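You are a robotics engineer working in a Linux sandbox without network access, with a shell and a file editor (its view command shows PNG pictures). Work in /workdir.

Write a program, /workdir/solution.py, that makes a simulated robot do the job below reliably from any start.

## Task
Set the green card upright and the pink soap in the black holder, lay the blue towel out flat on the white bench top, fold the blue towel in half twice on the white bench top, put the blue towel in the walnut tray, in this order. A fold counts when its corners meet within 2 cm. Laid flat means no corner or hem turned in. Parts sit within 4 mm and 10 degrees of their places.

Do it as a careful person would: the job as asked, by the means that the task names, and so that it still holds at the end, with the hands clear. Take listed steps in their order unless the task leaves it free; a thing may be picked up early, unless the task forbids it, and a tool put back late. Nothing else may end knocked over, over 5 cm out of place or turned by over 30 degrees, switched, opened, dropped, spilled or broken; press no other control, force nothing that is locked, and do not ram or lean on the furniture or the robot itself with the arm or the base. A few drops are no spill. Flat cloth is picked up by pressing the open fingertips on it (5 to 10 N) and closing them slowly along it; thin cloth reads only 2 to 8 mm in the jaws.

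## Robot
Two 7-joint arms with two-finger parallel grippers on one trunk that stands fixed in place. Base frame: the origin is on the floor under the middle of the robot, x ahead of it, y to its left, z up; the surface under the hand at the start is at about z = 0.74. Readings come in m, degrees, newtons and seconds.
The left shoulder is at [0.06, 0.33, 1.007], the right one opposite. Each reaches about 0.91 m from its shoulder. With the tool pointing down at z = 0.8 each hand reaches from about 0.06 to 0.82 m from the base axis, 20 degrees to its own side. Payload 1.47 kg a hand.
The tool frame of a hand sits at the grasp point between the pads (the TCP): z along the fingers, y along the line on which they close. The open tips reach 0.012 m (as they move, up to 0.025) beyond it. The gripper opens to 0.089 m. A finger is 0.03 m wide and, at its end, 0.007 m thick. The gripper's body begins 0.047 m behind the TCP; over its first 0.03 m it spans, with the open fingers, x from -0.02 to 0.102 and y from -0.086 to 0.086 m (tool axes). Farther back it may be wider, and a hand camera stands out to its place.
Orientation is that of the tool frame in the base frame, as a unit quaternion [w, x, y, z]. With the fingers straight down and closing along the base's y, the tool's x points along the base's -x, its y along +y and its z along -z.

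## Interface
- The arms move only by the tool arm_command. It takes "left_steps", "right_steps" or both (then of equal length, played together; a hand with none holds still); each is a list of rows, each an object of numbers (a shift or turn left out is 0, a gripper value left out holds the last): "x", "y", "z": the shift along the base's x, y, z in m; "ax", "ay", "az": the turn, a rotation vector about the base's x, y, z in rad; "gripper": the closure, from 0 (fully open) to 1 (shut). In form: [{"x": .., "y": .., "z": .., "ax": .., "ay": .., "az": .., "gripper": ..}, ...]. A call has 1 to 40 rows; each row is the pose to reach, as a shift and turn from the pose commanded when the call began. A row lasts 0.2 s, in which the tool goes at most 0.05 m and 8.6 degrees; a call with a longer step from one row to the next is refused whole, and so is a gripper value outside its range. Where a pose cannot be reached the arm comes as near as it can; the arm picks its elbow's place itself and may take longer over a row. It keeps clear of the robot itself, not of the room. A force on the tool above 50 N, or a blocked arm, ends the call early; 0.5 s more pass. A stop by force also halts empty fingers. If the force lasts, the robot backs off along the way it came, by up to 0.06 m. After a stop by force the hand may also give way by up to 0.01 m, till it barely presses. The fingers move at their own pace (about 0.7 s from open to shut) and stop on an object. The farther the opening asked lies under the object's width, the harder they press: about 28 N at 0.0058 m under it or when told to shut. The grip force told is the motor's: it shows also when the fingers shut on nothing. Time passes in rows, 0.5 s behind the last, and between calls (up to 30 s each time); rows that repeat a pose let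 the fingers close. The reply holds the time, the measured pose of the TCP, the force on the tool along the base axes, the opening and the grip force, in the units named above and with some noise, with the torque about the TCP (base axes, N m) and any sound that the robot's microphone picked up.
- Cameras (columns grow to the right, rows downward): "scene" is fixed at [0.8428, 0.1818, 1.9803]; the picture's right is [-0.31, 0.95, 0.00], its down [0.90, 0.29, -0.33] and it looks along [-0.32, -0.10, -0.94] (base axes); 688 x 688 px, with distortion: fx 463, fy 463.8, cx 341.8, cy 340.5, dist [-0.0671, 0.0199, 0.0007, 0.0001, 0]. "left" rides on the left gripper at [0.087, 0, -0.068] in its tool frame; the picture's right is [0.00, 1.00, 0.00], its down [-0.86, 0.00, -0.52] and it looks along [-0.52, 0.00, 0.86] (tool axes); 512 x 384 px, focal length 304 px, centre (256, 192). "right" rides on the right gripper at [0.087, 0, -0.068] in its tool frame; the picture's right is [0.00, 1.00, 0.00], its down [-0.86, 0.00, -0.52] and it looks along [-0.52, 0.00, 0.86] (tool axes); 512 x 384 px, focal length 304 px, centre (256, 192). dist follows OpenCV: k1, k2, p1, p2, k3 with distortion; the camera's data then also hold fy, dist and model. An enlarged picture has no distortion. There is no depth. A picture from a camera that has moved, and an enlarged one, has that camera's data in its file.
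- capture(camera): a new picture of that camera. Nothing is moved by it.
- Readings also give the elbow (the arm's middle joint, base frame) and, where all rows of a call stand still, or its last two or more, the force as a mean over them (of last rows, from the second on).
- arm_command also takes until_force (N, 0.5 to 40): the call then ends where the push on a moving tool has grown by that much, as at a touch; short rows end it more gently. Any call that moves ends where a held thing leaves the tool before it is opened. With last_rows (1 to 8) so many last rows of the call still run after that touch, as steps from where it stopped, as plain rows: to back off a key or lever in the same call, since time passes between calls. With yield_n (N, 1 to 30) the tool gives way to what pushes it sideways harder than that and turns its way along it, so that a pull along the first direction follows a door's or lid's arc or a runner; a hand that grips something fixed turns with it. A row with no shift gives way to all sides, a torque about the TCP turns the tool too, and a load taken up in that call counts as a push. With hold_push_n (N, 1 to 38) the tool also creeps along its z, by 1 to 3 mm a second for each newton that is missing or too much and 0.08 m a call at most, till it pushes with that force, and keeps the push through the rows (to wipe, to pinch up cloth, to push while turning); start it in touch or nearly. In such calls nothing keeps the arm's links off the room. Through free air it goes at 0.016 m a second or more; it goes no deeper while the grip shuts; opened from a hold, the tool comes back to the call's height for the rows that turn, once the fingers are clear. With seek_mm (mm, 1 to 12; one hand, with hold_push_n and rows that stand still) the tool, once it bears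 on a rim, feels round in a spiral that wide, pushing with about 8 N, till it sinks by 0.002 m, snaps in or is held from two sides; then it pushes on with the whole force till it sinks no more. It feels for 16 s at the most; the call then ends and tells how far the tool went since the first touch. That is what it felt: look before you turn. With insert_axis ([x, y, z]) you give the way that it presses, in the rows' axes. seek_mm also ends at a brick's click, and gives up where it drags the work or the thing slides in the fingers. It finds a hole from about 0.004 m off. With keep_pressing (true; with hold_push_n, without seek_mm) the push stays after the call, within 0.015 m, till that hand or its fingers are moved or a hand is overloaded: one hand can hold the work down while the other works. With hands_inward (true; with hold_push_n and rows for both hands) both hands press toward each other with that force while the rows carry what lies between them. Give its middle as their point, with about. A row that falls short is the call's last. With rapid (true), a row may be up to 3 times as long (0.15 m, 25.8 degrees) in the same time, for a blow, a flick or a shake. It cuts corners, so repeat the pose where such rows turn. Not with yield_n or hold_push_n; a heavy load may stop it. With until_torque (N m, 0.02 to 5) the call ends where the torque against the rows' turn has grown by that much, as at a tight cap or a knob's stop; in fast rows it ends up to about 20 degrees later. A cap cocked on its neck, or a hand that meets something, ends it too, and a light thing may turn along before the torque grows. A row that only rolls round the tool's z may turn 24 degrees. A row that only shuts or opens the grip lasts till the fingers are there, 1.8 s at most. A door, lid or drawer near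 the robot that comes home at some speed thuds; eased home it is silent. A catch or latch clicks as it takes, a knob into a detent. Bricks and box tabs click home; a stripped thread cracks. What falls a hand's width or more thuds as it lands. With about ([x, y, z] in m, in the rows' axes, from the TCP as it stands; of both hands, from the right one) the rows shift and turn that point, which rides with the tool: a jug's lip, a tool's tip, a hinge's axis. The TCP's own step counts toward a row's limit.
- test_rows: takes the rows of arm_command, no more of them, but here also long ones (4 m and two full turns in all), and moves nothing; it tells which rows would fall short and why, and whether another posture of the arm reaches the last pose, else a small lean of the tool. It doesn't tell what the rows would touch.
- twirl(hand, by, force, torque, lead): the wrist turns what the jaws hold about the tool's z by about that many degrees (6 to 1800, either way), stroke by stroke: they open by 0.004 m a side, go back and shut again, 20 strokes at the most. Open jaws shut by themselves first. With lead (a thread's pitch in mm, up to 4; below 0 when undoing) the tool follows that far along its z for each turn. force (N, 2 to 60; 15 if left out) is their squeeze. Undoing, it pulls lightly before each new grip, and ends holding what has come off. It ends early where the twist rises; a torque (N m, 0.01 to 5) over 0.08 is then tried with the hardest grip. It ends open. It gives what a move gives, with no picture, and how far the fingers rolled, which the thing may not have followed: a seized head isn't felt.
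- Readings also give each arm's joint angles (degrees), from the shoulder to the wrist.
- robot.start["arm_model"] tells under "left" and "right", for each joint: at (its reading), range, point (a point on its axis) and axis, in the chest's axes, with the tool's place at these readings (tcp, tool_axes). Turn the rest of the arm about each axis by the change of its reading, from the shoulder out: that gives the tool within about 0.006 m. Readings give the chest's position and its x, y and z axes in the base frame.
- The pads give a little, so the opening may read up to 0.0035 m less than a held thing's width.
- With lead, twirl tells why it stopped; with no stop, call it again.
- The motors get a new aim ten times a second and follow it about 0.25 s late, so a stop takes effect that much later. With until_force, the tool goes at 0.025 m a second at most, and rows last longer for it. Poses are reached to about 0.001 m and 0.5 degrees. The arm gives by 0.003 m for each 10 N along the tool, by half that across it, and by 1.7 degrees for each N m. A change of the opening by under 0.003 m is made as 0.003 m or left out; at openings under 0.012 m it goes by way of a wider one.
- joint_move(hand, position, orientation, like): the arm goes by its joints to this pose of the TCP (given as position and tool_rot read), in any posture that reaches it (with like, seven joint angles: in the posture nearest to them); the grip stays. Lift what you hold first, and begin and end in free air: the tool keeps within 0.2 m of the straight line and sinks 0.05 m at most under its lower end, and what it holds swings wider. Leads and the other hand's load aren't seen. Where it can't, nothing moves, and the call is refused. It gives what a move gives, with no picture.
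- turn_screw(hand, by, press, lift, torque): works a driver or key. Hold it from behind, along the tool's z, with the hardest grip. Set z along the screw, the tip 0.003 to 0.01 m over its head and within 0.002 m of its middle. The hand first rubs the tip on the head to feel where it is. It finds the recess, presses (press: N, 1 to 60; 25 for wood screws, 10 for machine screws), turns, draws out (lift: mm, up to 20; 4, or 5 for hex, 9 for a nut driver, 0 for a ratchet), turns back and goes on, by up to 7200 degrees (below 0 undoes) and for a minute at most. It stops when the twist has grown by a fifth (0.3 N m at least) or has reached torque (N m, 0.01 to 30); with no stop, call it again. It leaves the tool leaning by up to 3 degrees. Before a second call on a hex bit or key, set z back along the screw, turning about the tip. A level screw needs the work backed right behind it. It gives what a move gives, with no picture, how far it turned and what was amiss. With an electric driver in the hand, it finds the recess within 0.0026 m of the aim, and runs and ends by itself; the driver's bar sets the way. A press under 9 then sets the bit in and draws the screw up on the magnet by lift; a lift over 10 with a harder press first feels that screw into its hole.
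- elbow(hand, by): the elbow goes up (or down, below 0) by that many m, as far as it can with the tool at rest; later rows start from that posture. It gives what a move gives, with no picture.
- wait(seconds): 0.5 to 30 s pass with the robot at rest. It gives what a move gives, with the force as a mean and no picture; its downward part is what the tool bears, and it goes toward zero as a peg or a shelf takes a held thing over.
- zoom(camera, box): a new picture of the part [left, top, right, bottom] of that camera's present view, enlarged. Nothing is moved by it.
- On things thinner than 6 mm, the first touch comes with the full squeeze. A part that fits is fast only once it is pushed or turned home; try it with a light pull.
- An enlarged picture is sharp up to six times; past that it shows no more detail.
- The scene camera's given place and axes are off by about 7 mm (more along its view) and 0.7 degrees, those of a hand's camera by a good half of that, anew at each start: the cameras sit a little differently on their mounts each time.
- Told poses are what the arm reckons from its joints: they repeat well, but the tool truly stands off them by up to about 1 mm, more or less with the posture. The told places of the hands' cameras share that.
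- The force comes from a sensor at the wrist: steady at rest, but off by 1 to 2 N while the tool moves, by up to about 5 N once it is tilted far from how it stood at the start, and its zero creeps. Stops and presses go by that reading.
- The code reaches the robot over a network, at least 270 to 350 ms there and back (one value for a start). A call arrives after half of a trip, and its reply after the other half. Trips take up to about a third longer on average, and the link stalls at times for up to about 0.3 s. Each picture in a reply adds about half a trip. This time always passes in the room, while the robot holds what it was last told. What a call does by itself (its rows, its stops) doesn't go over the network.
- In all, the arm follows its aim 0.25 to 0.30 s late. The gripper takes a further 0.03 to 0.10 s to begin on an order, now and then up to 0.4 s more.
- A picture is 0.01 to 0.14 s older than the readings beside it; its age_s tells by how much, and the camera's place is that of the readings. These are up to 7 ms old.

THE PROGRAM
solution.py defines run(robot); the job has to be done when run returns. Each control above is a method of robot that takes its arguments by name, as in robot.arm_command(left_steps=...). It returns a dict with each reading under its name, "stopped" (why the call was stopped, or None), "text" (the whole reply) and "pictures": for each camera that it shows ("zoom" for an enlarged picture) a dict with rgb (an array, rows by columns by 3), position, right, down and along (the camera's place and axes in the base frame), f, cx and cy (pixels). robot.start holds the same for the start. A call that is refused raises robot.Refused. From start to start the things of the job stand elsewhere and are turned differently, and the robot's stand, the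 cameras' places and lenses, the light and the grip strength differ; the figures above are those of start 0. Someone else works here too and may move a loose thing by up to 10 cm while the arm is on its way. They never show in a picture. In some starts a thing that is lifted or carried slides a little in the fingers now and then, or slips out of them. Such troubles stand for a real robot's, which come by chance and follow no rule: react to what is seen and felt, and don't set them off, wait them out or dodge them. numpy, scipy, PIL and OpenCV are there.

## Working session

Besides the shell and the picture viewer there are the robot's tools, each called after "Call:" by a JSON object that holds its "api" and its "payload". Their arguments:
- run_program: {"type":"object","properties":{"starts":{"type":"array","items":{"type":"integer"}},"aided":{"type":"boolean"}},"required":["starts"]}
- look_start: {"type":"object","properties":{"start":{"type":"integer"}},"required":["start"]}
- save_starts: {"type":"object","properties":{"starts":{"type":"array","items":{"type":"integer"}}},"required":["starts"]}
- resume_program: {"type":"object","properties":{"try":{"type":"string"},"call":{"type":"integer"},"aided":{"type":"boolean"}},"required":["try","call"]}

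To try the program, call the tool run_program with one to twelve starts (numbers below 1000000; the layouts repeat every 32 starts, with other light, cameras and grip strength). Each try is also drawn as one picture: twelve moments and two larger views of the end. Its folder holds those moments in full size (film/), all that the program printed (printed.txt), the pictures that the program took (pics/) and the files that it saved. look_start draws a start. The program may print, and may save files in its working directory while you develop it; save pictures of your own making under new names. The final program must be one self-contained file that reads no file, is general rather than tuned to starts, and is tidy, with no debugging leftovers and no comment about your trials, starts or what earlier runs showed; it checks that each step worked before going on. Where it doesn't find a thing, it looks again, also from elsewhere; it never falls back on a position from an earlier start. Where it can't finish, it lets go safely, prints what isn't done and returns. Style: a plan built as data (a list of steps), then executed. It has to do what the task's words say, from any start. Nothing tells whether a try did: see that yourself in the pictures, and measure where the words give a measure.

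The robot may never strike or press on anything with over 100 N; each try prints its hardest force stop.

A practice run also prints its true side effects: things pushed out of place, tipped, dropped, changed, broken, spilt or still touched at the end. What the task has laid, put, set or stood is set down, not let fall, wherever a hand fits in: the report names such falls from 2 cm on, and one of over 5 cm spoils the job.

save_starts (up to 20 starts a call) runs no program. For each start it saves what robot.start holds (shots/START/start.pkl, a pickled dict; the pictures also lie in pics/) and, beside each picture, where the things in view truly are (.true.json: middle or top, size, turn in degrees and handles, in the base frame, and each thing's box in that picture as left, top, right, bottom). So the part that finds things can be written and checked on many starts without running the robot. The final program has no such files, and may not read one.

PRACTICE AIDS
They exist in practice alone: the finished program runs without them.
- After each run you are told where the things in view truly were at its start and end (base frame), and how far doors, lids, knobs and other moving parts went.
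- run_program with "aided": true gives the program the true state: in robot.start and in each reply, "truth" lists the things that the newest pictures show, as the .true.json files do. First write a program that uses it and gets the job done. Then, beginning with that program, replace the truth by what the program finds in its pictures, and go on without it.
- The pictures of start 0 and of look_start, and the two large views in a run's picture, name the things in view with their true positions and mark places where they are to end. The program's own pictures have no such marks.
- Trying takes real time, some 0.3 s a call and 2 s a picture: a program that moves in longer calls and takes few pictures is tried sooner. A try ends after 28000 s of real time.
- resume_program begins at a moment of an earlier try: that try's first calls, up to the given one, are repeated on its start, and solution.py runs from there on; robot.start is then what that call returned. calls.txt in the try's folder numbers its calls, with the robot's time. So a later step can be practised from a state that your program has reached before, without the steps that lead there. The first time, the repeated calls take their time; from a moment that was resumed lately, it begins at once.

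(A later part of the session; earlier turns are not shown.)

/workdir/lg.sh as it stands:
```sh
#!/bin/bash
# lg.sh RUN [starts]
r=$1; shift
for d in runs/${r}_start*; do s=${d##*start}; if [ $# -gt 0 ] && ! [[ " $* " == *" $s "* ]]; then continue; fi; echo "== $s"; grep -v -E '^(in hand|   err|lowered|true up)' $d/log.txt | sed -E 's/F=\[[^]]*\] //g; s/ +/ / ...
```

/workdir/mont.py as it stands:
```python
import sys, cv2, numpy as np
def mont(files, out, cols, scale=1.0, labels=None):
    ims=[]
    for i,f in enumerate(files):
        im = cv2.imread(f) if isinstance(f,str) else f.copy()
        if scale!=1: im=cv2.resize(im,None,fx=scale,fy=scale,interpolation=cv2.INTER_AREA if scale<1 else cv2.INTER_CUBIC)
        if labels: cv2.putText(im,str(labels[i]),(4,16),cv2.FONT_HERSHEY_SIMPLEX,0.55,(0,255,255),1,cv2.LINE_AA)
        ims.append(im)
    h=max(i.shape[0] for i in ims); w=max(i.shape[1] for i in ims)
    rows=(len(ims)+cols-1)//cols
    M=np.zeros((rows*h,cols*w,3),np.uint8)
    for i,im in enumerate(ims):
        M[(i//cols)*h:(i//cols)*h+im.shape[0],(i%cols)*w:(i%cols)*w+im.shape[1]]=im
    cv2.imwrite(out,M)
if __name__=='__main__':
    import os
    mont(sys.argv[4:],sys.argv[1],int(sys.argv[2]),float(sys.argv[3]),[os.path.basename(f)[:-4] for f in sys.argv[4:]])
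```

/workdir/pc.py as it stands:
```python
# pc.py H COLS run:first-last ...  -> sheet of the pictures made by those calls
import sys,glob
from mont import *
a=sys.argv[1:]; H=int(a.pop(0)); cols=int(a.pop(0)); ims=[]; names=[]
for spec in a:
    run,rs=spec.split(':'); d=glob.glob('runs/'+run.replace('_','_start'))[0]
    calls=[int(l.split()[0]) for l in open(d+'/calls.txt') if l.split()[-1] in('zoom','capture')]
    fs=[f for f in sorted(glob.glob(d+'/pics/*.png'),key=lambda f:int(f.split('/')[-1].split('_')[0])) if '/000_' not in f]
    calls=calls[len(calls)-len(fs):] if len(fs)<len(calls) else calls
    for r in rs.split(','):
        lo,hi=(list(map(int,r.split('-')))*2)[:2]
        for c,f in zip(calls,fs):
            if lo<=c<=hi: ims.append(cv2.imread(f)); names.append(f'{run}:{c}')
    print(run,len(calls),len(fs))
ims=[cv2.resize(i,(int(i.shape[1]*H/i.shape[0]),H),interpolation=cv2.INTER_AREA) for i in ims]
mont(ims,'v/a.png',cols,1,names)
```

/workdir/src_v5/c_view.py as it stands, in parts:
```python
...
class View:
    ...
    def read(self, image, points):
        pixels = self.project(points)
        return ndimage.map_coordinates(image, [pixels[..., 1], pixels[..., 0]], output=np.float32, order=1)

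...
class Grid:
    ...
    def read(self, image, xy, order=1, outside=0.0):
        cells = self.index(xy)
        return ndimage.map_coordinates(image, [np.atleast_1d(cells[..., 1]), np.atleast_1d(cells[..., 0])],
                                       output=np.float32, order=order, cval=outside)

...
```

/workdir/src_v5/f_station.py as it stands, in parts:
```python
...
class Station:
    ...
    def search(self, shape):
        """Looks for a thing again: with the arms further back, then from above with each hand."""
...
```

```bash
cd /workdir; cat > t60.py <<'E'
import re,glob,ast,numpy as np
for d in sorted(glob.glob('runs/13[89]_*')):
    L=open(d+'/log.txt').read().splitlines(); last=None; pend=None; step=None
    for l in L:
        m=re.search(r'STEP (\d)',l)
        if m: step=int(m[1])
        if 'carrier' in l: pend=dict(c=min(float(x) for x in re.findall(r'float64\(([\d.]+)\)',l)),step=step)
        if pend is not None and 'pinched' in l:
            o=re.findall(r'([lr]): p=\[([^\]]*)\].*?o=([\d.]+)',l); h=min(o,key=lambda x:float(x[1].split()[2])); pend.update(h=h[0],o=float(h[2]),p=h[1],lean=re.search(r'lean \[(.*?)\]',l)[1])
        m=re.search(r'layers \d+ (left|right) est (\[\[.*?\]\]) ([\d.]+) \| true (\[\[.*?\]\]) SPREAD ([\d.]+)',l)
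        if m:
            T=np.array(ast.literal_eval(m[4]))
            if pend is not None and last is not None and len(T)==3 and len(last)==3:
                print(d[5:],'TRAY' if pend['step']==6 else 'lift',pend.get('h'),'o%.1f'%(1000*pend.get('o',0)),'c%.0f'%pend['c'],last.tolist(),'d',(T-last).tolist(),'est',m[3],'true',m[5])
            pend=None; last=T
E
python3 t60.py | sed 's/_start/_/; s/, /,/g' | sort -k2,2 -s
```

```text
138_129 TRAY r o18.0 c24 [[0,-2],[3,-2],[2,-16]] d [[0,-1],[-1,0],[-3,5]] est 9.9 true 11.2
138_131 TRAY r o16.8 c24 [[-3,-1],[-1,1],[0,-14]] d [[2,0],[1,1],[-2,7]] est 9.1 true 9.0
138_132 TRAY r o14.8 c23 [[1,0],[5,0],[2,-17]] d [[3,2],[5,2],[7,3]] est 14.8 true 17.1
138_132 TRAY r o12.3 c47 [[4,2],[10,2],[9,-14]] d [[4,46],[-1,76],[-5,111]] est 31.8 true 97.3
138_133 TRAY r o18.4 c24 [[-1,-5],[2,2],[3,-16]] d [[2,1],[2,-3],[0,2]] est 10.0 true 14.4
138_143 TRAY r o18.4 c24 [[3,0],[9,3],[8,-13]] d [[0,1],[0,1],[-1,7]] est 9.3 true 10.0
138_146 TRAY r o18.0 c24 [[0,1],[2,1],[6,-14]] d [[4,-2],[4,-1],[4,-3]] est 16.9 true 20.0
138_148 TRAY r o21.6 c24 [[1,-2],[3,2],[5,-12]] d [[3,1],[4,-2],[1,4]] est 8.6 true 10.0
138_150 TRAY r o18.7 c24 [[-3,-2],[0,-4],[0,-19]] d [[0,1],[1,-2],[-3,4]] est 13.2 true 14.9
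138_151 TRAY r o16.1 c24 [[1,-3],[5,-2],[1,-17]] d [[0,-1],[3,1],[5,-1]] est 15.2 true 19.0
139_160 TRAY r o16.8 c24 [[1,0],[6,-1],[11,-15]] d [[3,1],[1,5],[0,5]] est 14.0 true 14.4
139_162 TRAY r o16.8 c23 [[2,-3],[4,0],[6,-16]] d [[2,-3],[4,-4],[1,2]] est 8.9 true 15.8
139_166 TRAY r o17.3 c25 [[1,0],[16,-1],[12,-18]] d [[2,0],[2,0],[3,3]] est 12.6 true 21.1
139_169 TRAY l o16.8 c27 [[-1,0],[9,11],[11,-4]] d [[3,2],[0,11],[1,14]] est 11.9 true 23.9
139_171 TRAY r o16.8 c24 [[3,2],[7,4],[13,-11]] d [[-8,-13],[-9,-11],[-8,-15]] est 22.8 true 26.7
139_172 TRAY r o16.8 c24 [[6,-4],[10,-3],[10,-19]] d [[0,-1],[1,-3],[0,5]] est 11.3 true 17.0
139_173 TRAY r o18.4 c23 [[-1,-1],[-8,7],[0,-5]] d [[2,-1],[4,-2],[4,2]] est 12.8 true 11.3
139_174 TRAY r o17.2 c24 [[3,-1],[2,2],[4,-12]] d [[1,0],[2,-3],[0,4]] est 7.4 true 9.2
139_176 TRAY r o18.9 c24 [[2,-1],[3,2],[4,-13]] d [[1,1],[3,2],[0,4]] est 12.3 true 13.0
138_129 lift r o18.0 c17 [[0,-2],[1,0],[-5,-18]] d [[-1,0],[-2,-17],[7,16]] est 17.1 true 17.5
138_129 lift r o18.0 c17 [[-1,-2],[-1,-17],[2,-2]] d [[1,0],[4,15],[0,-14]] est 15.1 true 16.3
138_131 lift r o16.3 c17 [[-2,0],[-2,3],[-1,-18]] d [[0,-1],[1,-1],[1,2]] est 16.5 true 18.0
138_131 lift r o16.8 c17 [[-2,-1],[-1,2],[0,-16]] d [[-1,0],[0,-1],[0,2]] est 12.8 true 15.0
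138_132 lift r o18.5 c17 [[2,-2],[5,-1],[-3,-21]] d [[-1,1],[-1,2],[3,4]] est 16.6 true 18.7
138_132 lift r o15.7 c16 [[1,-1],[4,1],[0,-17]] d [[0,1],[1,-1],[2,0]] est 14.9 true 17.5
138_133 lift r o20.4 c17 [[-1,-5],[1,1],[2,-20]] d [[0,0],[1,1],[1,4]] est 15.1 true 18.2
138_138 lift l o18.0 c19 [[0,-4],[5,0],[2,-22]] d [[1,1],[2,1],[5,1]] est 20.3 true 22.4
138_138 lift l o17.2 c19 [[1,-3],[7,1],[7,-21]] d [[-2,1],[0,1],[0,3]] est 17.8 true 19.4
138_143 lift r o16.0 c16 [[3,-1],[8,2],[7,-18]] d [[0,1],[1,1],[1,5]] est 13.9 true 16.0
138_146 lift l o16.9 c19 [[1,0],[2,0],[0,-17]] d [[-1,0],[0,1],[3,1]] est 15.8 true 17.0
138_146 lift r o16.9 c17 [[0,0],[2,1],[3,-16]] d [[0,1],[0,0],[3,2]] est 15.2 true 16.3
138_148 lift r o17.5 c17 [[1,-2],[2,4],[3,-16]] d [[0,0],[0,-1],[1,2]] est 16.6 true 17.1
138_148 lift r o18.4 c16 [[1,-2],[2,3],[4,-14]] d [[0,0],[1,-1],[1,2]] est 14.3 true 14.0
138_150 lift r o18.0 c17 [[-2,0],[0,1],[-1,-22]] d [[-1,-1],[-1,-5],[-1,0]] est 18.3 true 22.1
138_150 lift r o17.6 c16 [[-3,-1],[-1,-4],[-2,-22]] d [[0,-1],[1,0],[2,3]] est 15.5 true 19.2
138_151 lift r o16.5 c17 [[4,-1],[8,0],[1,-17]] d [[-3,-2],[-3,-2],[0,0]] est 13.9 true 17.0
139_160 lift r o18.2 c17 [[0,-3],[2,-7],[5,-26]] d [[1,3],[3,4],[4,4]] est 21.4 true 23.8
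139_160 lift r o18.5 c17 [[1,0],[5,-3],[9,-22]] d [[0,0],[0,2],[1,4]] est 16.6 true 20.2
139_162 lift r o17.7 c17 [[2,-2],[3,3],[4,-17]] d [[-1,0],[0,-2],[2,0]] est 16.8 true 18.2
139_162 lift r o16.8 c16 [[1,-2],[3,1],[6,-17]] d [[1,-1],[1,-1],[0,1]] est 13.4 true 17.1
139_166 lift l o16.7 c19 [[1,-3],[13,-5],[6,-25]] d [[0,3],[2,3],[4,4]] est 18.3 true 23.5
139_166 lift l o16.7 c19 [[1,0],[15,-2],[10,-21]] d [[-1,-1],[0,0],[1,1]] est 16.1 true 22.6
139_168 lift r o20.9 c16 [[2,0],[9,7],[10,-17]] d [[0,0],[3,-2],[4,-2]] est 21.9 true 24.0
139_169 lift l o17.9 c19 [[-2,-1],[5,6],[3,-11]] d [[0,-1],[1,2],[4,3]] est 16.1 true 16.5
139_169 lift l o16.8 c19 [[-2,-2],[6,8],[7,-8]] d [[1,2],[3,3],[4,4]] est 13.7 true 15.3
139_171 lift r o18.9 c16 [[2,1],[7,2],[7,-16]] d [[1,0],[1,1],[4,-1]] est 16.5 true 20.1
139_171 lift r o18.5 c16 [[3,1],[8,3],[11,-17]] d [[0,1],[0,-1],[1,1]] est 17.8 true 20.1
139_172 lift r o16.8 c16 [[6,-5],[10,-2],[10,-21]] d [[-1,1],[-1,-1],[0,1]] est 16.0 true 22.5
139_172 lift r o17.1 c16 [[5,-4],[9,-3],[10,-20]] d [[1,0],[1,0],[0,1]] est 12.7 true 21.1
139_173 lift r o18.4 c17 [[-1,-2],[-8,8],[-3,-12]] d [[0,0],[1,0],[0,4]] est 18.9 true 16.5
139_173 lift r o19.2 c17 [[-1,-2],[-7,8],[-3,-8]] d [[0,2],[-1,1],[0,4]] est 19.3 true 13.9
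139_173 lift r o17.9 c16 [[-1,0],[-8,9],[-3,-4]] d [[0,-1],[1,-1],[1,1]] est 17.9 true 12.1
139_173 lift r o18.4 c16 [[-1,-1],[-7,8],[-2,-3]] d [[0,0],[-1,-1],[2,-2]] est 17.1 true 14.3
139_174 lift r o17.2 c17 [[3,1],[3,5],[5,-15]] d [[0,-1],[0,-2],[1,2]] est 15.7 true 16.3
139_174 lift r o16.7 c16 [[3,0],[3,3],[6,-13]] d [[0,-1],[-1,-1],[-2,1]] est 14.1 true 14.3
139_176 lift r o15.9 c17 [[2,-1],[2,4],[3,-15]] d [[-1,0],[0,-1],[1,1]] est 16.0 true 17.1
139_176 lift r o17.5 c16 [[1,-1],[2,3],[4,-14]] d [[1,0],[1,-1],[0,1]] est 13.6 true 15.0
```

```bash
cd /workdir; python3 pc.py 260 6 139_167:104-127,145-168 139_169:120-140 139_189:238,242,262,266 | tail -1; W=170 ./lg.sh 139 167 | sed -n '/CK 87 /,/CK 168 /p' | grep -v survey | cut -c1-170
```

```text
139_189 127 127
[182 rt212] CK 87 STEP 3 lay the blue towel out flat
 flat site 0.29 [0.57 0.28] -10
 tray gap 0.029857287595974794
[182 rt215] look 88 area 0.81 open 0.84 | 0.0 #1 d4 | 0.1 #2 d6 | 0.7 #3 d11 | 5.6 #0 d10
 pair 444.2 0.43
 pair 69.1 0.48
 pair 39.8 0.43
 pair 145.4 0.28
 close 90 left doubt 0.0 moved [-3. -3.] #1 d0.0
[194.9 rt225] pinched lean [0] l: p=[0.424 0.361 0.743] o=0.0051 r: p=[ 0.3 -0.52 1. ] o=0.0397
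 HELD l #1 d19 o4.8
[205 rt254] look 97 area 0.45 open 0.48 | 0.7 #3 d6
 TRAIL 97 second l #1 open 0.48 q3 -3 D r0.11 z 3 in 33 - | B r0.29 z38 in 3 - | C r0.47 z22 in 7 dbt 0.7
 second 8.0 [8.4 8. ]
 close 99 right doubt 0.1 moved [ -4. -10.] #3 d6.9
[221.6 rt296] pinched lean [6] l: p=[0.289 0.576 0.779] o=0.0048 r: p=[0.534 0.212 0.744] o=0.0064
 HELD l #1 d22 o4.8 r #3 d29 o5.8
[234.7 rt344] stretched 0.500 l: p=[0.328 0.581 1.2 ] o=0.0048 r: p=[0.241 0.089 1.201] o=0.0029
 wide right left {'left': (np.float64(1.7), [0.46, 0.2], 180), 'right': (np.float64(0.2), [0.46, 0.36], 0)}
 raised right 0.012
[246 rt373] look 111 area 0.53 open 0.57 | 0.2 #0 d2 | 0.4 #2 d7 | 4.3 #1 d13 | 5.1 #1 d3
 TRAIL 111 second r #3 open 0.57 q3 3 D r0.25 z 3 in 7 dbt 0.4 | B r0.40 z12 in 3 dbt 0.2 | C r0.50 z10 in 0 dbt 4.3
 second 1.6 [1.6 3.5]
 close 113 left doubt 0.4 moved [-4. -5.] #2 d1.0
[257.4 rt394] pinched lean [0] l: p=[0.421 0.284 0.742] o=0.0058 r: p=[0.589 0.119 0.768] o=0.0029
 HELD r #3 d29 o2.9 l #2 d16 o5.1
[267.3 rt419] stretched 0.246 stopped in row 5 (left hand): the force on the tool changed by as much l: p=[0.306 0.457 1.2 ] o=0.0048 r: p=[0.263 0.214 1.2 ] o=0.0029
 turned right
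 raised right 0.004
 raised right 0.012
 raised right 0.012
[286 rt459] look 127 area 0.60 open 0.61 | 0.0 #1 d5 | 2.5 #3 d53 | 3.3 #3 d8 | 5.8 #2 d4
 flat? [-153. -97. -28. -13. -96. -106.] 0.985 1.058
[286 rt459] TRUE top-base L,R [[425, 68], [-192, 170]] z [3, 3, 18, 3] open 0.61
FAILED lay the blue towel out flat
[286 rt459] CK 127 STEP 3 lay the blue towel out flat
 flat site 0.29 [0.57 0.28] -10
 tray gap 0.029709131193094054
[286 rt464] look 128 area 0.60 open 0.61 | 0.0 #1 d5 | 2.6 #3 d53 | 3.3 #3 d8 | 5.7 #2 d4
 close 130 left doubt 0.0 moved [-3. -3.] #1 d1.2
[300.1 rt475] pinched lean [0] l: p=[0.427 0.335 0.743] o=0.0058 r: p=[ 0.3 -0.52 1. ] o=0.04
 HELD l #1 d18 o5.1
[315 rt513] look 138 area 0.55 open 0.59 | 0.0 #3 d8
 TRAIL 138 second l #1 open 0.59 q3 -2 D r0.08 z 3 in 30 - | B r0.37 z 8 in 4 dbt25.8 | C r0.45 z 3 in 9 dbt 0.0
 second 6.5 [7.2 6.5]
 close 140 right doubt 0.0 moved [-1. -9.] #3 d0.6
[331.5 rt553] pinched lean [0] l: p=[0.29 0.575 0.78 ] o=0.0051 r: p=[0.493 0.205 0.743] o=0.0067
 HELD l #1 d21 o5.1 r #3 d20 o4.8
[345.4 rt588] stretched 0.498 l: p=[0.328 0.581 1.2 ] o=0.0051 r: p=[0.242 0.09 1.2 ] o=0.0045
 wide right left {'left': (np.float64(1.7), [0.46, 0.2], 180), 'right': (np.float64(0.2), [0.46, 0.36], 0)}
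 raised right 0.012
[358 rt620] look 152 area 0.55 open 0.59 | 0.2 #2 d5 | 0.4 #0 d4 | 3.7 #1 d2
 TRAIL 152 second r #3 open 0.59 q3 6 D r0.22 z 4 in 6 dbt 0.2 | B r0.40 z 9 in 3 dbt 0.4 | C r0.49 z 3 in 3 dbt 3.7
 second 1.1 [1.1 3. ]
 close 154 left doubt 0.1 moved [-3. -5.] #2 d1.0
[374.5 rt656] pinched lean [0] l: p=[0.445 0.264 0.743] o=0.008 r: p=[0.589 0.119 0.768] o=0.0045
 HELD r #3 d18 o4.5 l #2 d18 o6.4
[385.6 rt684] stretched 0.223 stopped in row 5 (right hand): the force on the tool changed by as muc l: p=[0.304 0.444 1.199] o=0.0064 r: p=[0.266 0.225 1.2 ] o=0.0045
 turned right
 raised right 0.008
 raised right 0.008
 raised right 0.016
[404 rt723] look 168 area 0.57 open 0.6 | 0.0 #1 d5 | 3.4 #2 d30
 flat? [-156. -77. -53. -51. -93. -132.] 0.985 1.09
[404 rt723] TRUE top-base L,R [[357, 60], [252, -147]] z [6, 4, 10, 26] open 0.6
FAILED lay the blue towel out flat
[404 rt723] CK 168 STEP 3 lay the blue towel out flat
```

View /workdir/v/a.png

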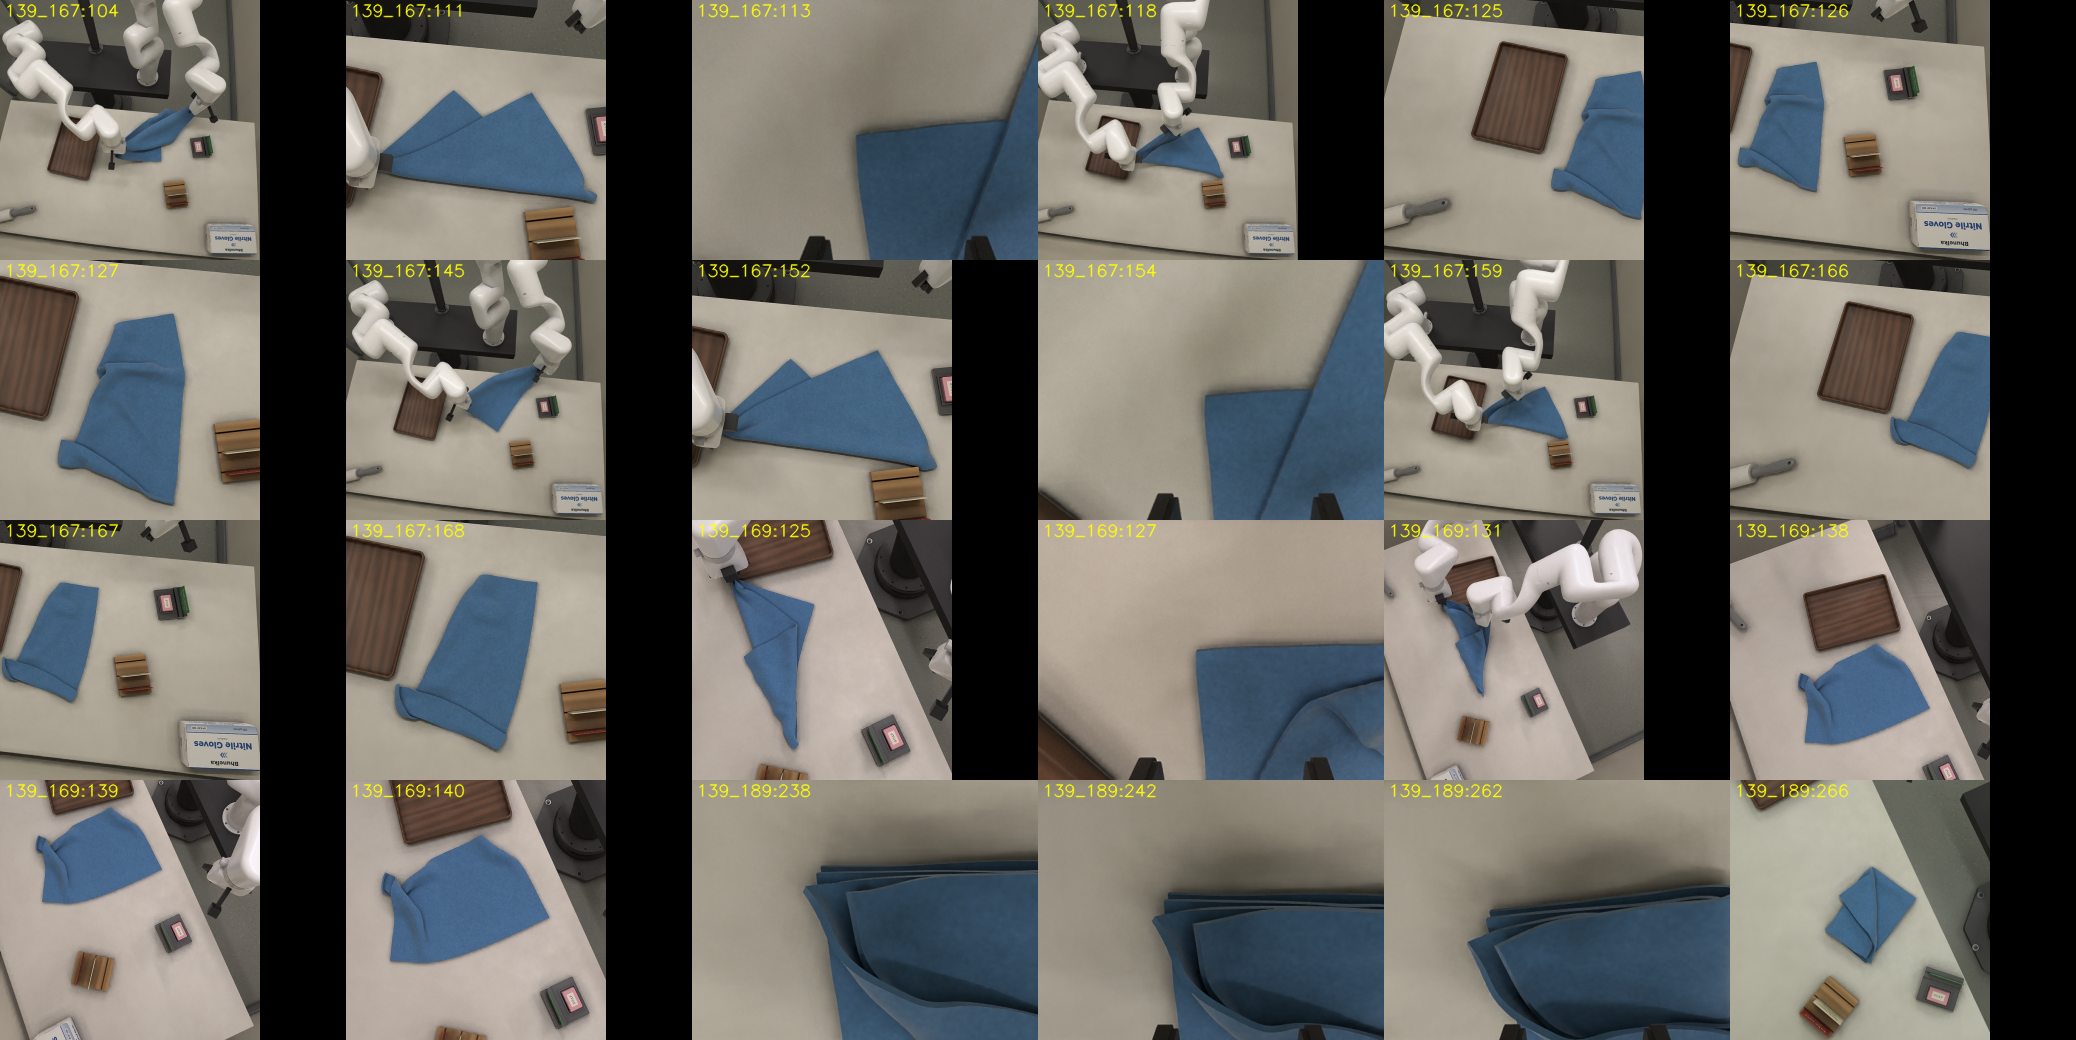

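```bash
cd /workdir; cat > t61.py <<'E'
import re,glob,cv2,numpy as np
from mont import *
rows=[]
for d in sorted(glob.glob('runs/13[3-9]_*')):
    try: L=open(d+'/log.txt').read().splitlines()
    except: continue
    for i,l in enumerate(L):
        m=re.search(r'stretched ([\d.]+)',l)
        if m and float(m[1])>0.44 and i+1<len(L) and 'wide' in L[i+1]:
            look=sp=op=None; nl=0
            for k in L[i+2:i+30]:
                a=re.search(r'\] look (\d+)',k)
                if a and sp is None: nl+=1; look=look or int(a[1])
                a=re.search(r'stretched ([\d.]+)',k)
                if a and sp is None: sp=float(a[1])
                elif a: break
                if sp and 'flat?' in k: op=prev; break
                a=re.search(r'look \d+ area [\d.]+ open ([\d.]+)',k)
                if a: prev=a[1]
            if look and sp and nl==1 and sp<0.29: rows.append((sp,op,d,look,L[i+1].split()[1]))
rows.sort(key=lambda r:r[0]); print(len(rows))
ims=[];names=[]
for sp,op,d,look,k in rows:
    im=cv2.imread(f'{d}/o_{look:03d}.png'); ims.append(cv2.resize(im[40:360,40:360],(220,220),interpolation=cv2.INTER_AREA)); names.append(f'{sp} {op} {k[0]}')
mont(ims,'v/a.png',9,1,names)
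E
python3 t61.py
```

```text
66
```

View /workdir/v/a.png

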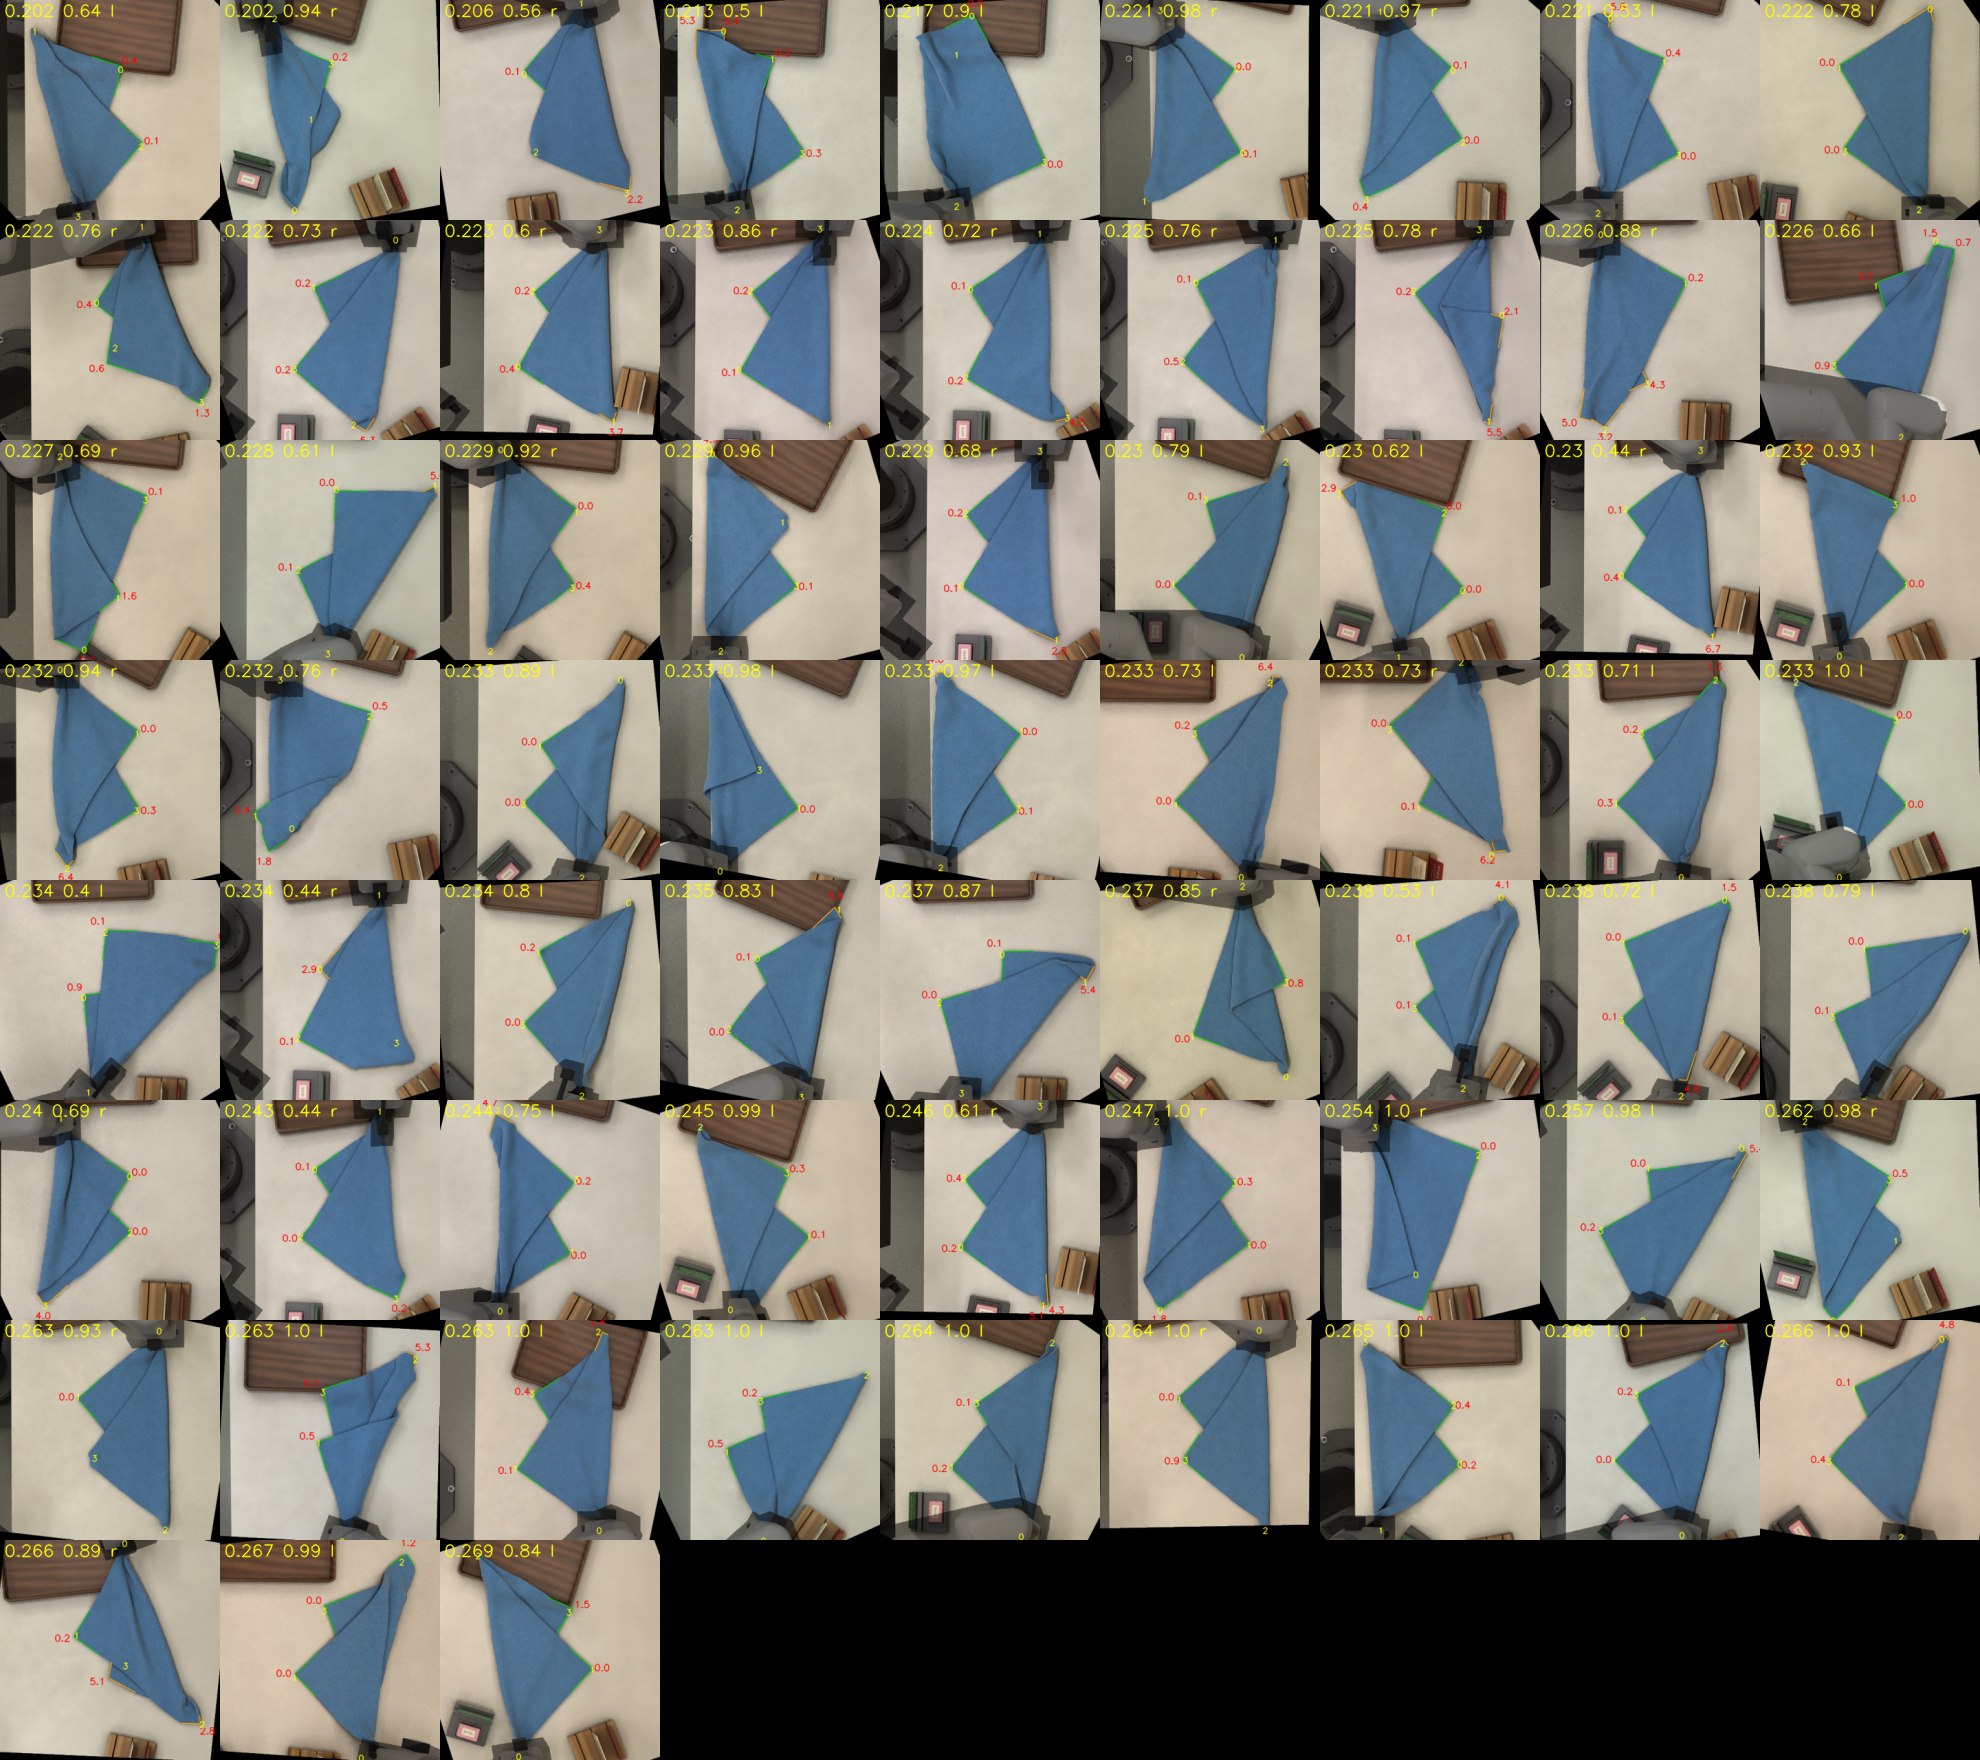

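```bash
cd /workdir; cat > t62.py <<'E'
import re,glob,numpy as np
rows=[]
for d in sorted(glob.glob('runs/13[3-9]_*')):
    try: L=open(d+'/log.txt').read().splitlines()
    except: continue
    for i,l in enumerate(L):
        m=re.search(r'\[([\d.]+) .*stretched ([\d.]+)',l)
        if m and float(m[2])>0.285 and i+1<len(L) and 'wide' in L[i+1]:
            k=L[i+1].split()[1]; c=re.search("'%s': \(np.float64\(([\d.]+)\), \[.*?\], (-?\d+)\)"%k,L[i+1]); yaw=int(c[2])
            seq=[];T=None
            for q in L[i+2:]:
                a=re.search(r'stretched ([\d.]+)',q)
                if a: seq.append(a[1][1:4])
                a=re.search(r'look \d+ area [\d.]+ open ([\d.]+)',q)
                if a: prev=a[1]
                if 'flat?' in q: seq.append('('+prev+')')
                a=re.search(r'\[(\d+) .*(STEP 4|END)',q)
                if a: T=int(a[1])-float(m[1]); break
            s=float(m[2]); rows.append(('diag' if s>0.44 else 'long' if s>0.35 else 'mid','far' if abs(yaw)>90 else 'near',d[5:8],d[14:],s,k[0],c[1],yaw,T,' '.join(seq[:7])))
rows.sort()
from itertools import groupby
for key,g in groupby(rows,lambda r:r[:2]):
    g=list(g); T=[r[8] for r in g if r[8]]; print('==',key,len(g),'mean',np.mean(T).round(),'median',np.median(T).round(),'cut',len(g)-len(T))
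    for r in g:
        if r[2]>='136': print('  ',*r[2:8],None if r[8] is None else round(r[8]),r[9])
E
python3 t62.py 2>/dev/null
```

```text
== ('diag', 'far') 28 mean 141.0 median 110.0 cut 3
   136 66 0.454 r 0.1 180 399 .24 (0.69) .40 .23 (0.79) .40 .20
   136 66 0.478 r 0.2 180 189 .22 (0.88) .40 .24 (0.85) .26 (1.0)
   136 72 0.491 l 0.3 170 58 .24 (0.99)
   136 91 0.499 l 0.3 180 55 .26 (1.0)
   136 95 0.473 r 0.2 180 240 .22 (0.69) .49 .20 (0.64) .24 (0.89)
   136 95 0.495 l 0.8 170 144 .20 (0.64) .24 (0.89) .25 (1.0)
   136 95 0.5 r 0.2 180 94 .22 (0.92) .26 (1.0)
   137 112 0.498 r 0.2 180 104 .22 (0.98) .26 (1.0)
   137 126 0.5 l 0.1 180 110 .23 (0.97) .26 (1.0)
   137 126 0.501 l 0.1 180 53 .23 (0.98)
   137 72 0.499 l 0.4 170 None .23 (0.62) .39 (0.45) .23 (0.94) .50
   137 72 0.499 l 0.4 170 None .26 (0.84) .26 (0.94)
   137 72 0.5 l 0.4 170 None .23 (0.93) .49 .26 (0.84) .26 (0.94)
   138 131 0.499 l 0.1 180 160 .24 (0.75) .39 .26 (0.98)
   138 132 0.443 r 0.2 180 57 .25 (1.0)
   138 138 0.447 l 0.5 170 119 .21 (0.9) .26 (1.0)
   138 138 0.46 l 0.5 170 237 .21 (0.5) .44 .21 (0.9) .26 (1.0)
   138 146 0.5 l 0.3 180 102 .22 (0.96) .26 (1.0)
   138 150 0.5 r 0.1 180 101 .23 (0.94) .26 (1.0)
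   139 160 0.476 r 0.2 180 55 .24 (1.0)
   139 162 0.498 r 0.2 180 101 .22 (0.97) .26 (1.0)
   139 168 0.47 l 0.2 170 158 .48 .20 (0.94) .26 (0.99)
   139 168 0.488 r 0.8 170 100 .20 (0.94) .26 (0.99)
   139 168 0.49 r 0.8 170 276 .26 (0.98) .47 .48 .20 (0.94) .26
   139 168 0.499 l 0.2 170 59 .23 (1.0)
   139 171 0.479 l 0.2 180 135 .38 .26 (1.0)
   139 176 0.45 r 0.1 180 158 .23 (0.76) .25 (0.9) .26 (1.0)
   139 176 0.492 l 0.2 180 248 .22 (0.53) .45 .23 (0.76) .25 (0.9)
== ('diag', 'near') 49 mean 158.0 median 111.0 cut 15
   136 66 0.46 l 0.1 40 299 .23 (0.4) .47 .22 (0.88) .40 .24
   136 66 0.5 l 0.1 40 104 .23 (0.87) .26 (1.0)
   136 70 0.492 r 0.0 0 93 .26 (0.93) .26 (1.0)
   136 73 0.442 r 0.2 0 None .48 .22 (0.72) .49 .24 (0.44) .35
   136 73 0.471 r 0.3 0 None .23 (0.44) .44 .48 .22 (0.72) .49
   136 73 0.481 r 0.3 0 None .22 (0.72) .49 .24 (0.44) .35 (0.98)
   136 73 0.493 r 0.3 0 None .24 (0.44) .35 (0.98) .41 (0.98) .41
   136 78 0.485 l 0.3 10 53 .26 (1.0)
   136 83 0.499 l 0.1 0 309 .22 (0.78) .23 (0.82) .25 (0.32) .33
   136 91 0.479 r 2.6 -10 166 .22 (0.76) .49 .26 (1.0)
   136 93 0.441 l 0.5 20 410 (0.2) .42 .40 .21 .21 (0.78) .26
   136 93 0.453 l 0.2 10 None .23 (0.53) .49 .23 (0.89) .49 .23
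   136 93 0.474 l 0.2 10 None (0.25) .45 .23 (0.53) .49 .23 (0.89)
   136 93 0.499 l 0.2 10 None .23 (0.72)
   136 93 0.499 l 0.2 10 None .23 (0.89) .49 .23 (0.72)
   137 107 0.499 l 0.6 20 53 .26 (1.0)
   137 107 0.5 l 0.6 20 101 .49 .26 (1.0)
   137 112 0.499 r 5.9 -20 105 .25 (1.0)
   137 112 0.499 r 5.9 -20 122 .49 .25 (1.0)
   137 113 0.499 l 0.3 10 56 .26 (1.0)
   137 113 0.5 l 0.3 10 104 .23 (0.79) .26 (1.0)
   137 126 0.499 l 0.5 10 222 .23 (0.83) .50 .23 (0.97) .26 (1.0)
   137 73 0.499 l 1.6 10 None .50 .22 (0.66)
   137 73 0.499 r 0.3 10 None .22 (0.73) .38 (0.39) .49 (0.39) .34
   137 73 0.5 r 0.3 10 None .22 (0.76) .49 (0.31) .49 .50 .22
   137 73 0.501 l 1.6 10 None .22 (0.66)
   137 90 0.499 l 0.2 10 64 .26 (0.99)
   137 90 0.499 l 0.2 10 104 .23 (0.73) .26 (1.0)
   137 90 0.499 r 0.1 -10 158 .23 (0.73) .49 .26 (0.99)
   137 93 0.499 l 0.5 30 106 .23 (0.79) .25 (1.0)
   137 93 0.5 l 0.9 10 115 .23 (0.8) .26 (1.0)
   138 129 0.499 r 0.1 -10 159 .23 (0.85) .38 .26 (0.99)
   138 132 0.5 r 0.2 -10 230 .20 (0.56) .43 .44 .25 (1.0)
   138 133 0.499 l 0.2 10 54 .26 (1.0)
   138 133 0.499 l 0.2 10 107 .49 .26 (1.0)
   138 133 0.499 l 0.2 10 164 .49 .49 .26 (1.0)
   138 148 0.5 l 0.5 0 53 .26 (1.0)
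   138 151 0.499 l 0.3 10 111 .23 (0.71) .26 (1.0)
   139 166 0.499 r 0.0 0 50 .26 (1.0)
   139 167 0.494 r 0.2 0 210 .23 (0.44) .30 .18 (0.87) .26 (1.0)
   139 167 0.498 r 0.2 0 323 .22 (0.6) .49 .23 (0.44) .30 .18
   139 167 0.5 r 0.2 0 433 .24 (0.61) .49 .22 (0.6) .49 .23
   139 167 0.5 r 0.6 -20 None .26 (0.89)
   139 169 0.5 r 0.3 0 112 .22 (0.86) .26 (1.0)
   139 169 0.5 r 0.3 0 226 .22 (0.68) .50 .22 (0.86) .26 (1.0)
   139 169 0.5 r 0.3 0 348 .22 (0.78) .50 .22 (0.68) .50 .22
   139 189 0.453 l 0.3 30 None .22 (0.61) .36 .49 .25 (0.98)
   139 189 0.499 l 0.3 30 None .25 (0.98)
   139 189 0.5 l 0.5 30 56 .26 (1.0)
== ('long', 'far') 6 mean 130.0 median 120.0 cut 1
   136 66 0.404 r 0.7 -140 208 .20 (0.77) .50 .23 (0.87) .26 (1.0)
   138 132 0.362 r 0.6 -120 138 .33 .26 (1.0)
   138 132 0.433 r 2.5 -120 114 .44 .25 (1.0)
   138 138 0.383 l 1.1 170 120 .41 .26 (1.0)
   138 138 0.413 l 1.4 170 72 .26 (1.0)
   139 167 0.375 l 4.2 120 None .50 .26 (0.89)
== ('long', 'near') 36 mean 188.0 median 183.0 cut 11
   136 66 0.4 l 0.4 60 306 .23 (0.79) .40 .20 (0.77) .50 .23
   136 66 0.407 l 0.4 60 97 .24 (0.85) .26 (1.0)
   136 72 0.387 l 0.5 50 268 .23 (0.65) .25 (0.7) .34 (0.84) .25
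   136 73 0.358 r 0.4 -30 None (0.98) .41 (0.98) .41 (0.99) .41 (0.98)
   136 73 0.415 r 0.5 -30 None (0.99) .41 (0.98) .41 (0.99) .41 (0.98)
   136 73 0.416 r 0.5 -30 None (0.98) .41 (0.99) .41 (0.98) .41 (0.99)
   136 73 0.416 r 0.5 -30 None (0.99) .41 (0.98) .41 (0.99) .41 (0.98)
   136 73 0.417 r 0.5 -30 None (0.99) .41 (0.98) .41 (0.99) .41 (0.98)
   136 73 0.418 r 0.5 -30 None (0.98)
   136 73 0.418 r 0.5 -30 None (0.98) .41 (0.99) .41 (0.98) .41 (0.99)
   136 73 0.419 r 0.5 -30 None (0.98) .41 (0.99) .41 (0.98)
   136 73 0.419 r 0.5 -30 None (0.98) .41 (0.99) .41 (0.98) .41 (0.99)
   136 73 0.419 r 0.5 -30 None (0.99) .41 (0.98)
   136 78 0.414 l 1.2 30 103 .23 (0.86) .26 (1.0)
   136 83 0.41 r 0.6 -60 390 .49 .22 (0.78) .23 (0.82) .25 (0.32)
   136 91 0.384 l 0.6 30 221 .47 .22 (0.76) .49 .26 (1.0)
   136 93 0.405 l 1.5 20 254 .21 .21 (0.78) .26 (0.93) .26 (0.93)
   136 93 0.424 l 1.7 20 308 .40 .21 .21 (0.78) .26 (0.93) .26
   138 129 0.387 l 0.4 60 60 .26 (0.99)
   138 131 0.395 r 0.4 -60 67 .26 (0.98)
   138 132 0.436 r 1.8 -60 190 .36 .33 .26 (1.0)
   138 148 0.423 l 2.4 10 151 .29 .50 .26 (1.0)
   138 150 0.427 l 0.5 60 183 .50 .23 (0.94) .26 (1.0)
   139 162 0.372 l 0.3 60 147 .49 .22 (0.97) .26 (1.0)
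   139 169 0.401 r 1.0 -30 421 .50 .22 (0.78) .50 .22 (0.68) .50
   139 171 0.385 l 0.8 30 63 .26 (1.0)
   139 171 0.397 l 2.3 30 60 .26 (1.0)
   139 171 0.423 l 1.0 30 241 .22 (0.73) .20 (0.6) .39 .26 (1.0)
   139 171 0.424 l 1.1 30 211 .47 .38 .26 (1.0)
   139 173 0.372 l 0.5 40 102 .41 .26 (1.0)
   139 173 0.416 l 0.7 40 57 .26 (1.0)
   139 174 0.375 l 1.1 30 62 .26 (1.0)
   139 189 0.351 l 1.9 20 243 .43 .20 (0.71) .50 .26 (1.0)
   139 189 0.356 l 1.8 20 308 .35 .43 .20 (0.71) .50 .26 (1.0)
   139 189 0.365 l 0.8 20 None .49 .25 (0.98)
   139 189 0.437 l 2.2 10 177 .20 (0.71) .50 .26 (1.0)
== ('mid', 'far') 2 mean 289.0 median 289.0 cut 0
   136 66 0.295 r 0.3 -120 359 .46 .23 (0.4) .47 .22 (0.88) .40
   138 146 0.322 r 0.5 -160 219 .22 (0.79) .50 .22 (0.96) .26 (1.0)
== ('mid', 'near') 11 mean 235.0 median 117.0 cut 0
   136 72 0.341 r 1.2 -50 98 (0.84) .25 (1.0)
   136 83 0.321 r 0.3 -60 618 .20 (0.37) .26 (0.43) .34 .23 (0.52)
   136 83 0.332 r 0.4 -60 82 (0.78) .26 (1.0)
   136 83 0.341 l 0.2 40 477 .23 (0.52) .41 .49 .22 (0.78) .23
   136 93 0.302 l 1.5 20 535 (0.21) .44 (0.2) .42 .40 .21 .21
   138 132 0.333 l 0.3 40 53 .26 (1.0)
   138 148 0.297 r 3.7 0 116 .50 .26 (1.0)
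   138 148 0.302 r 3.9 0 203 .42 .29 .50 .26 (1.0)
   139 167 0.307 r 0.8 0 108 .18 (0.87) .26 (1.0)
   139 168 0.296 l 0.4 40 117 .27 (0.7) .26 (1.0)
   139 174 0.286 l 0.7 40 175 .22 (0.74) .37 .26 (1.0)
```

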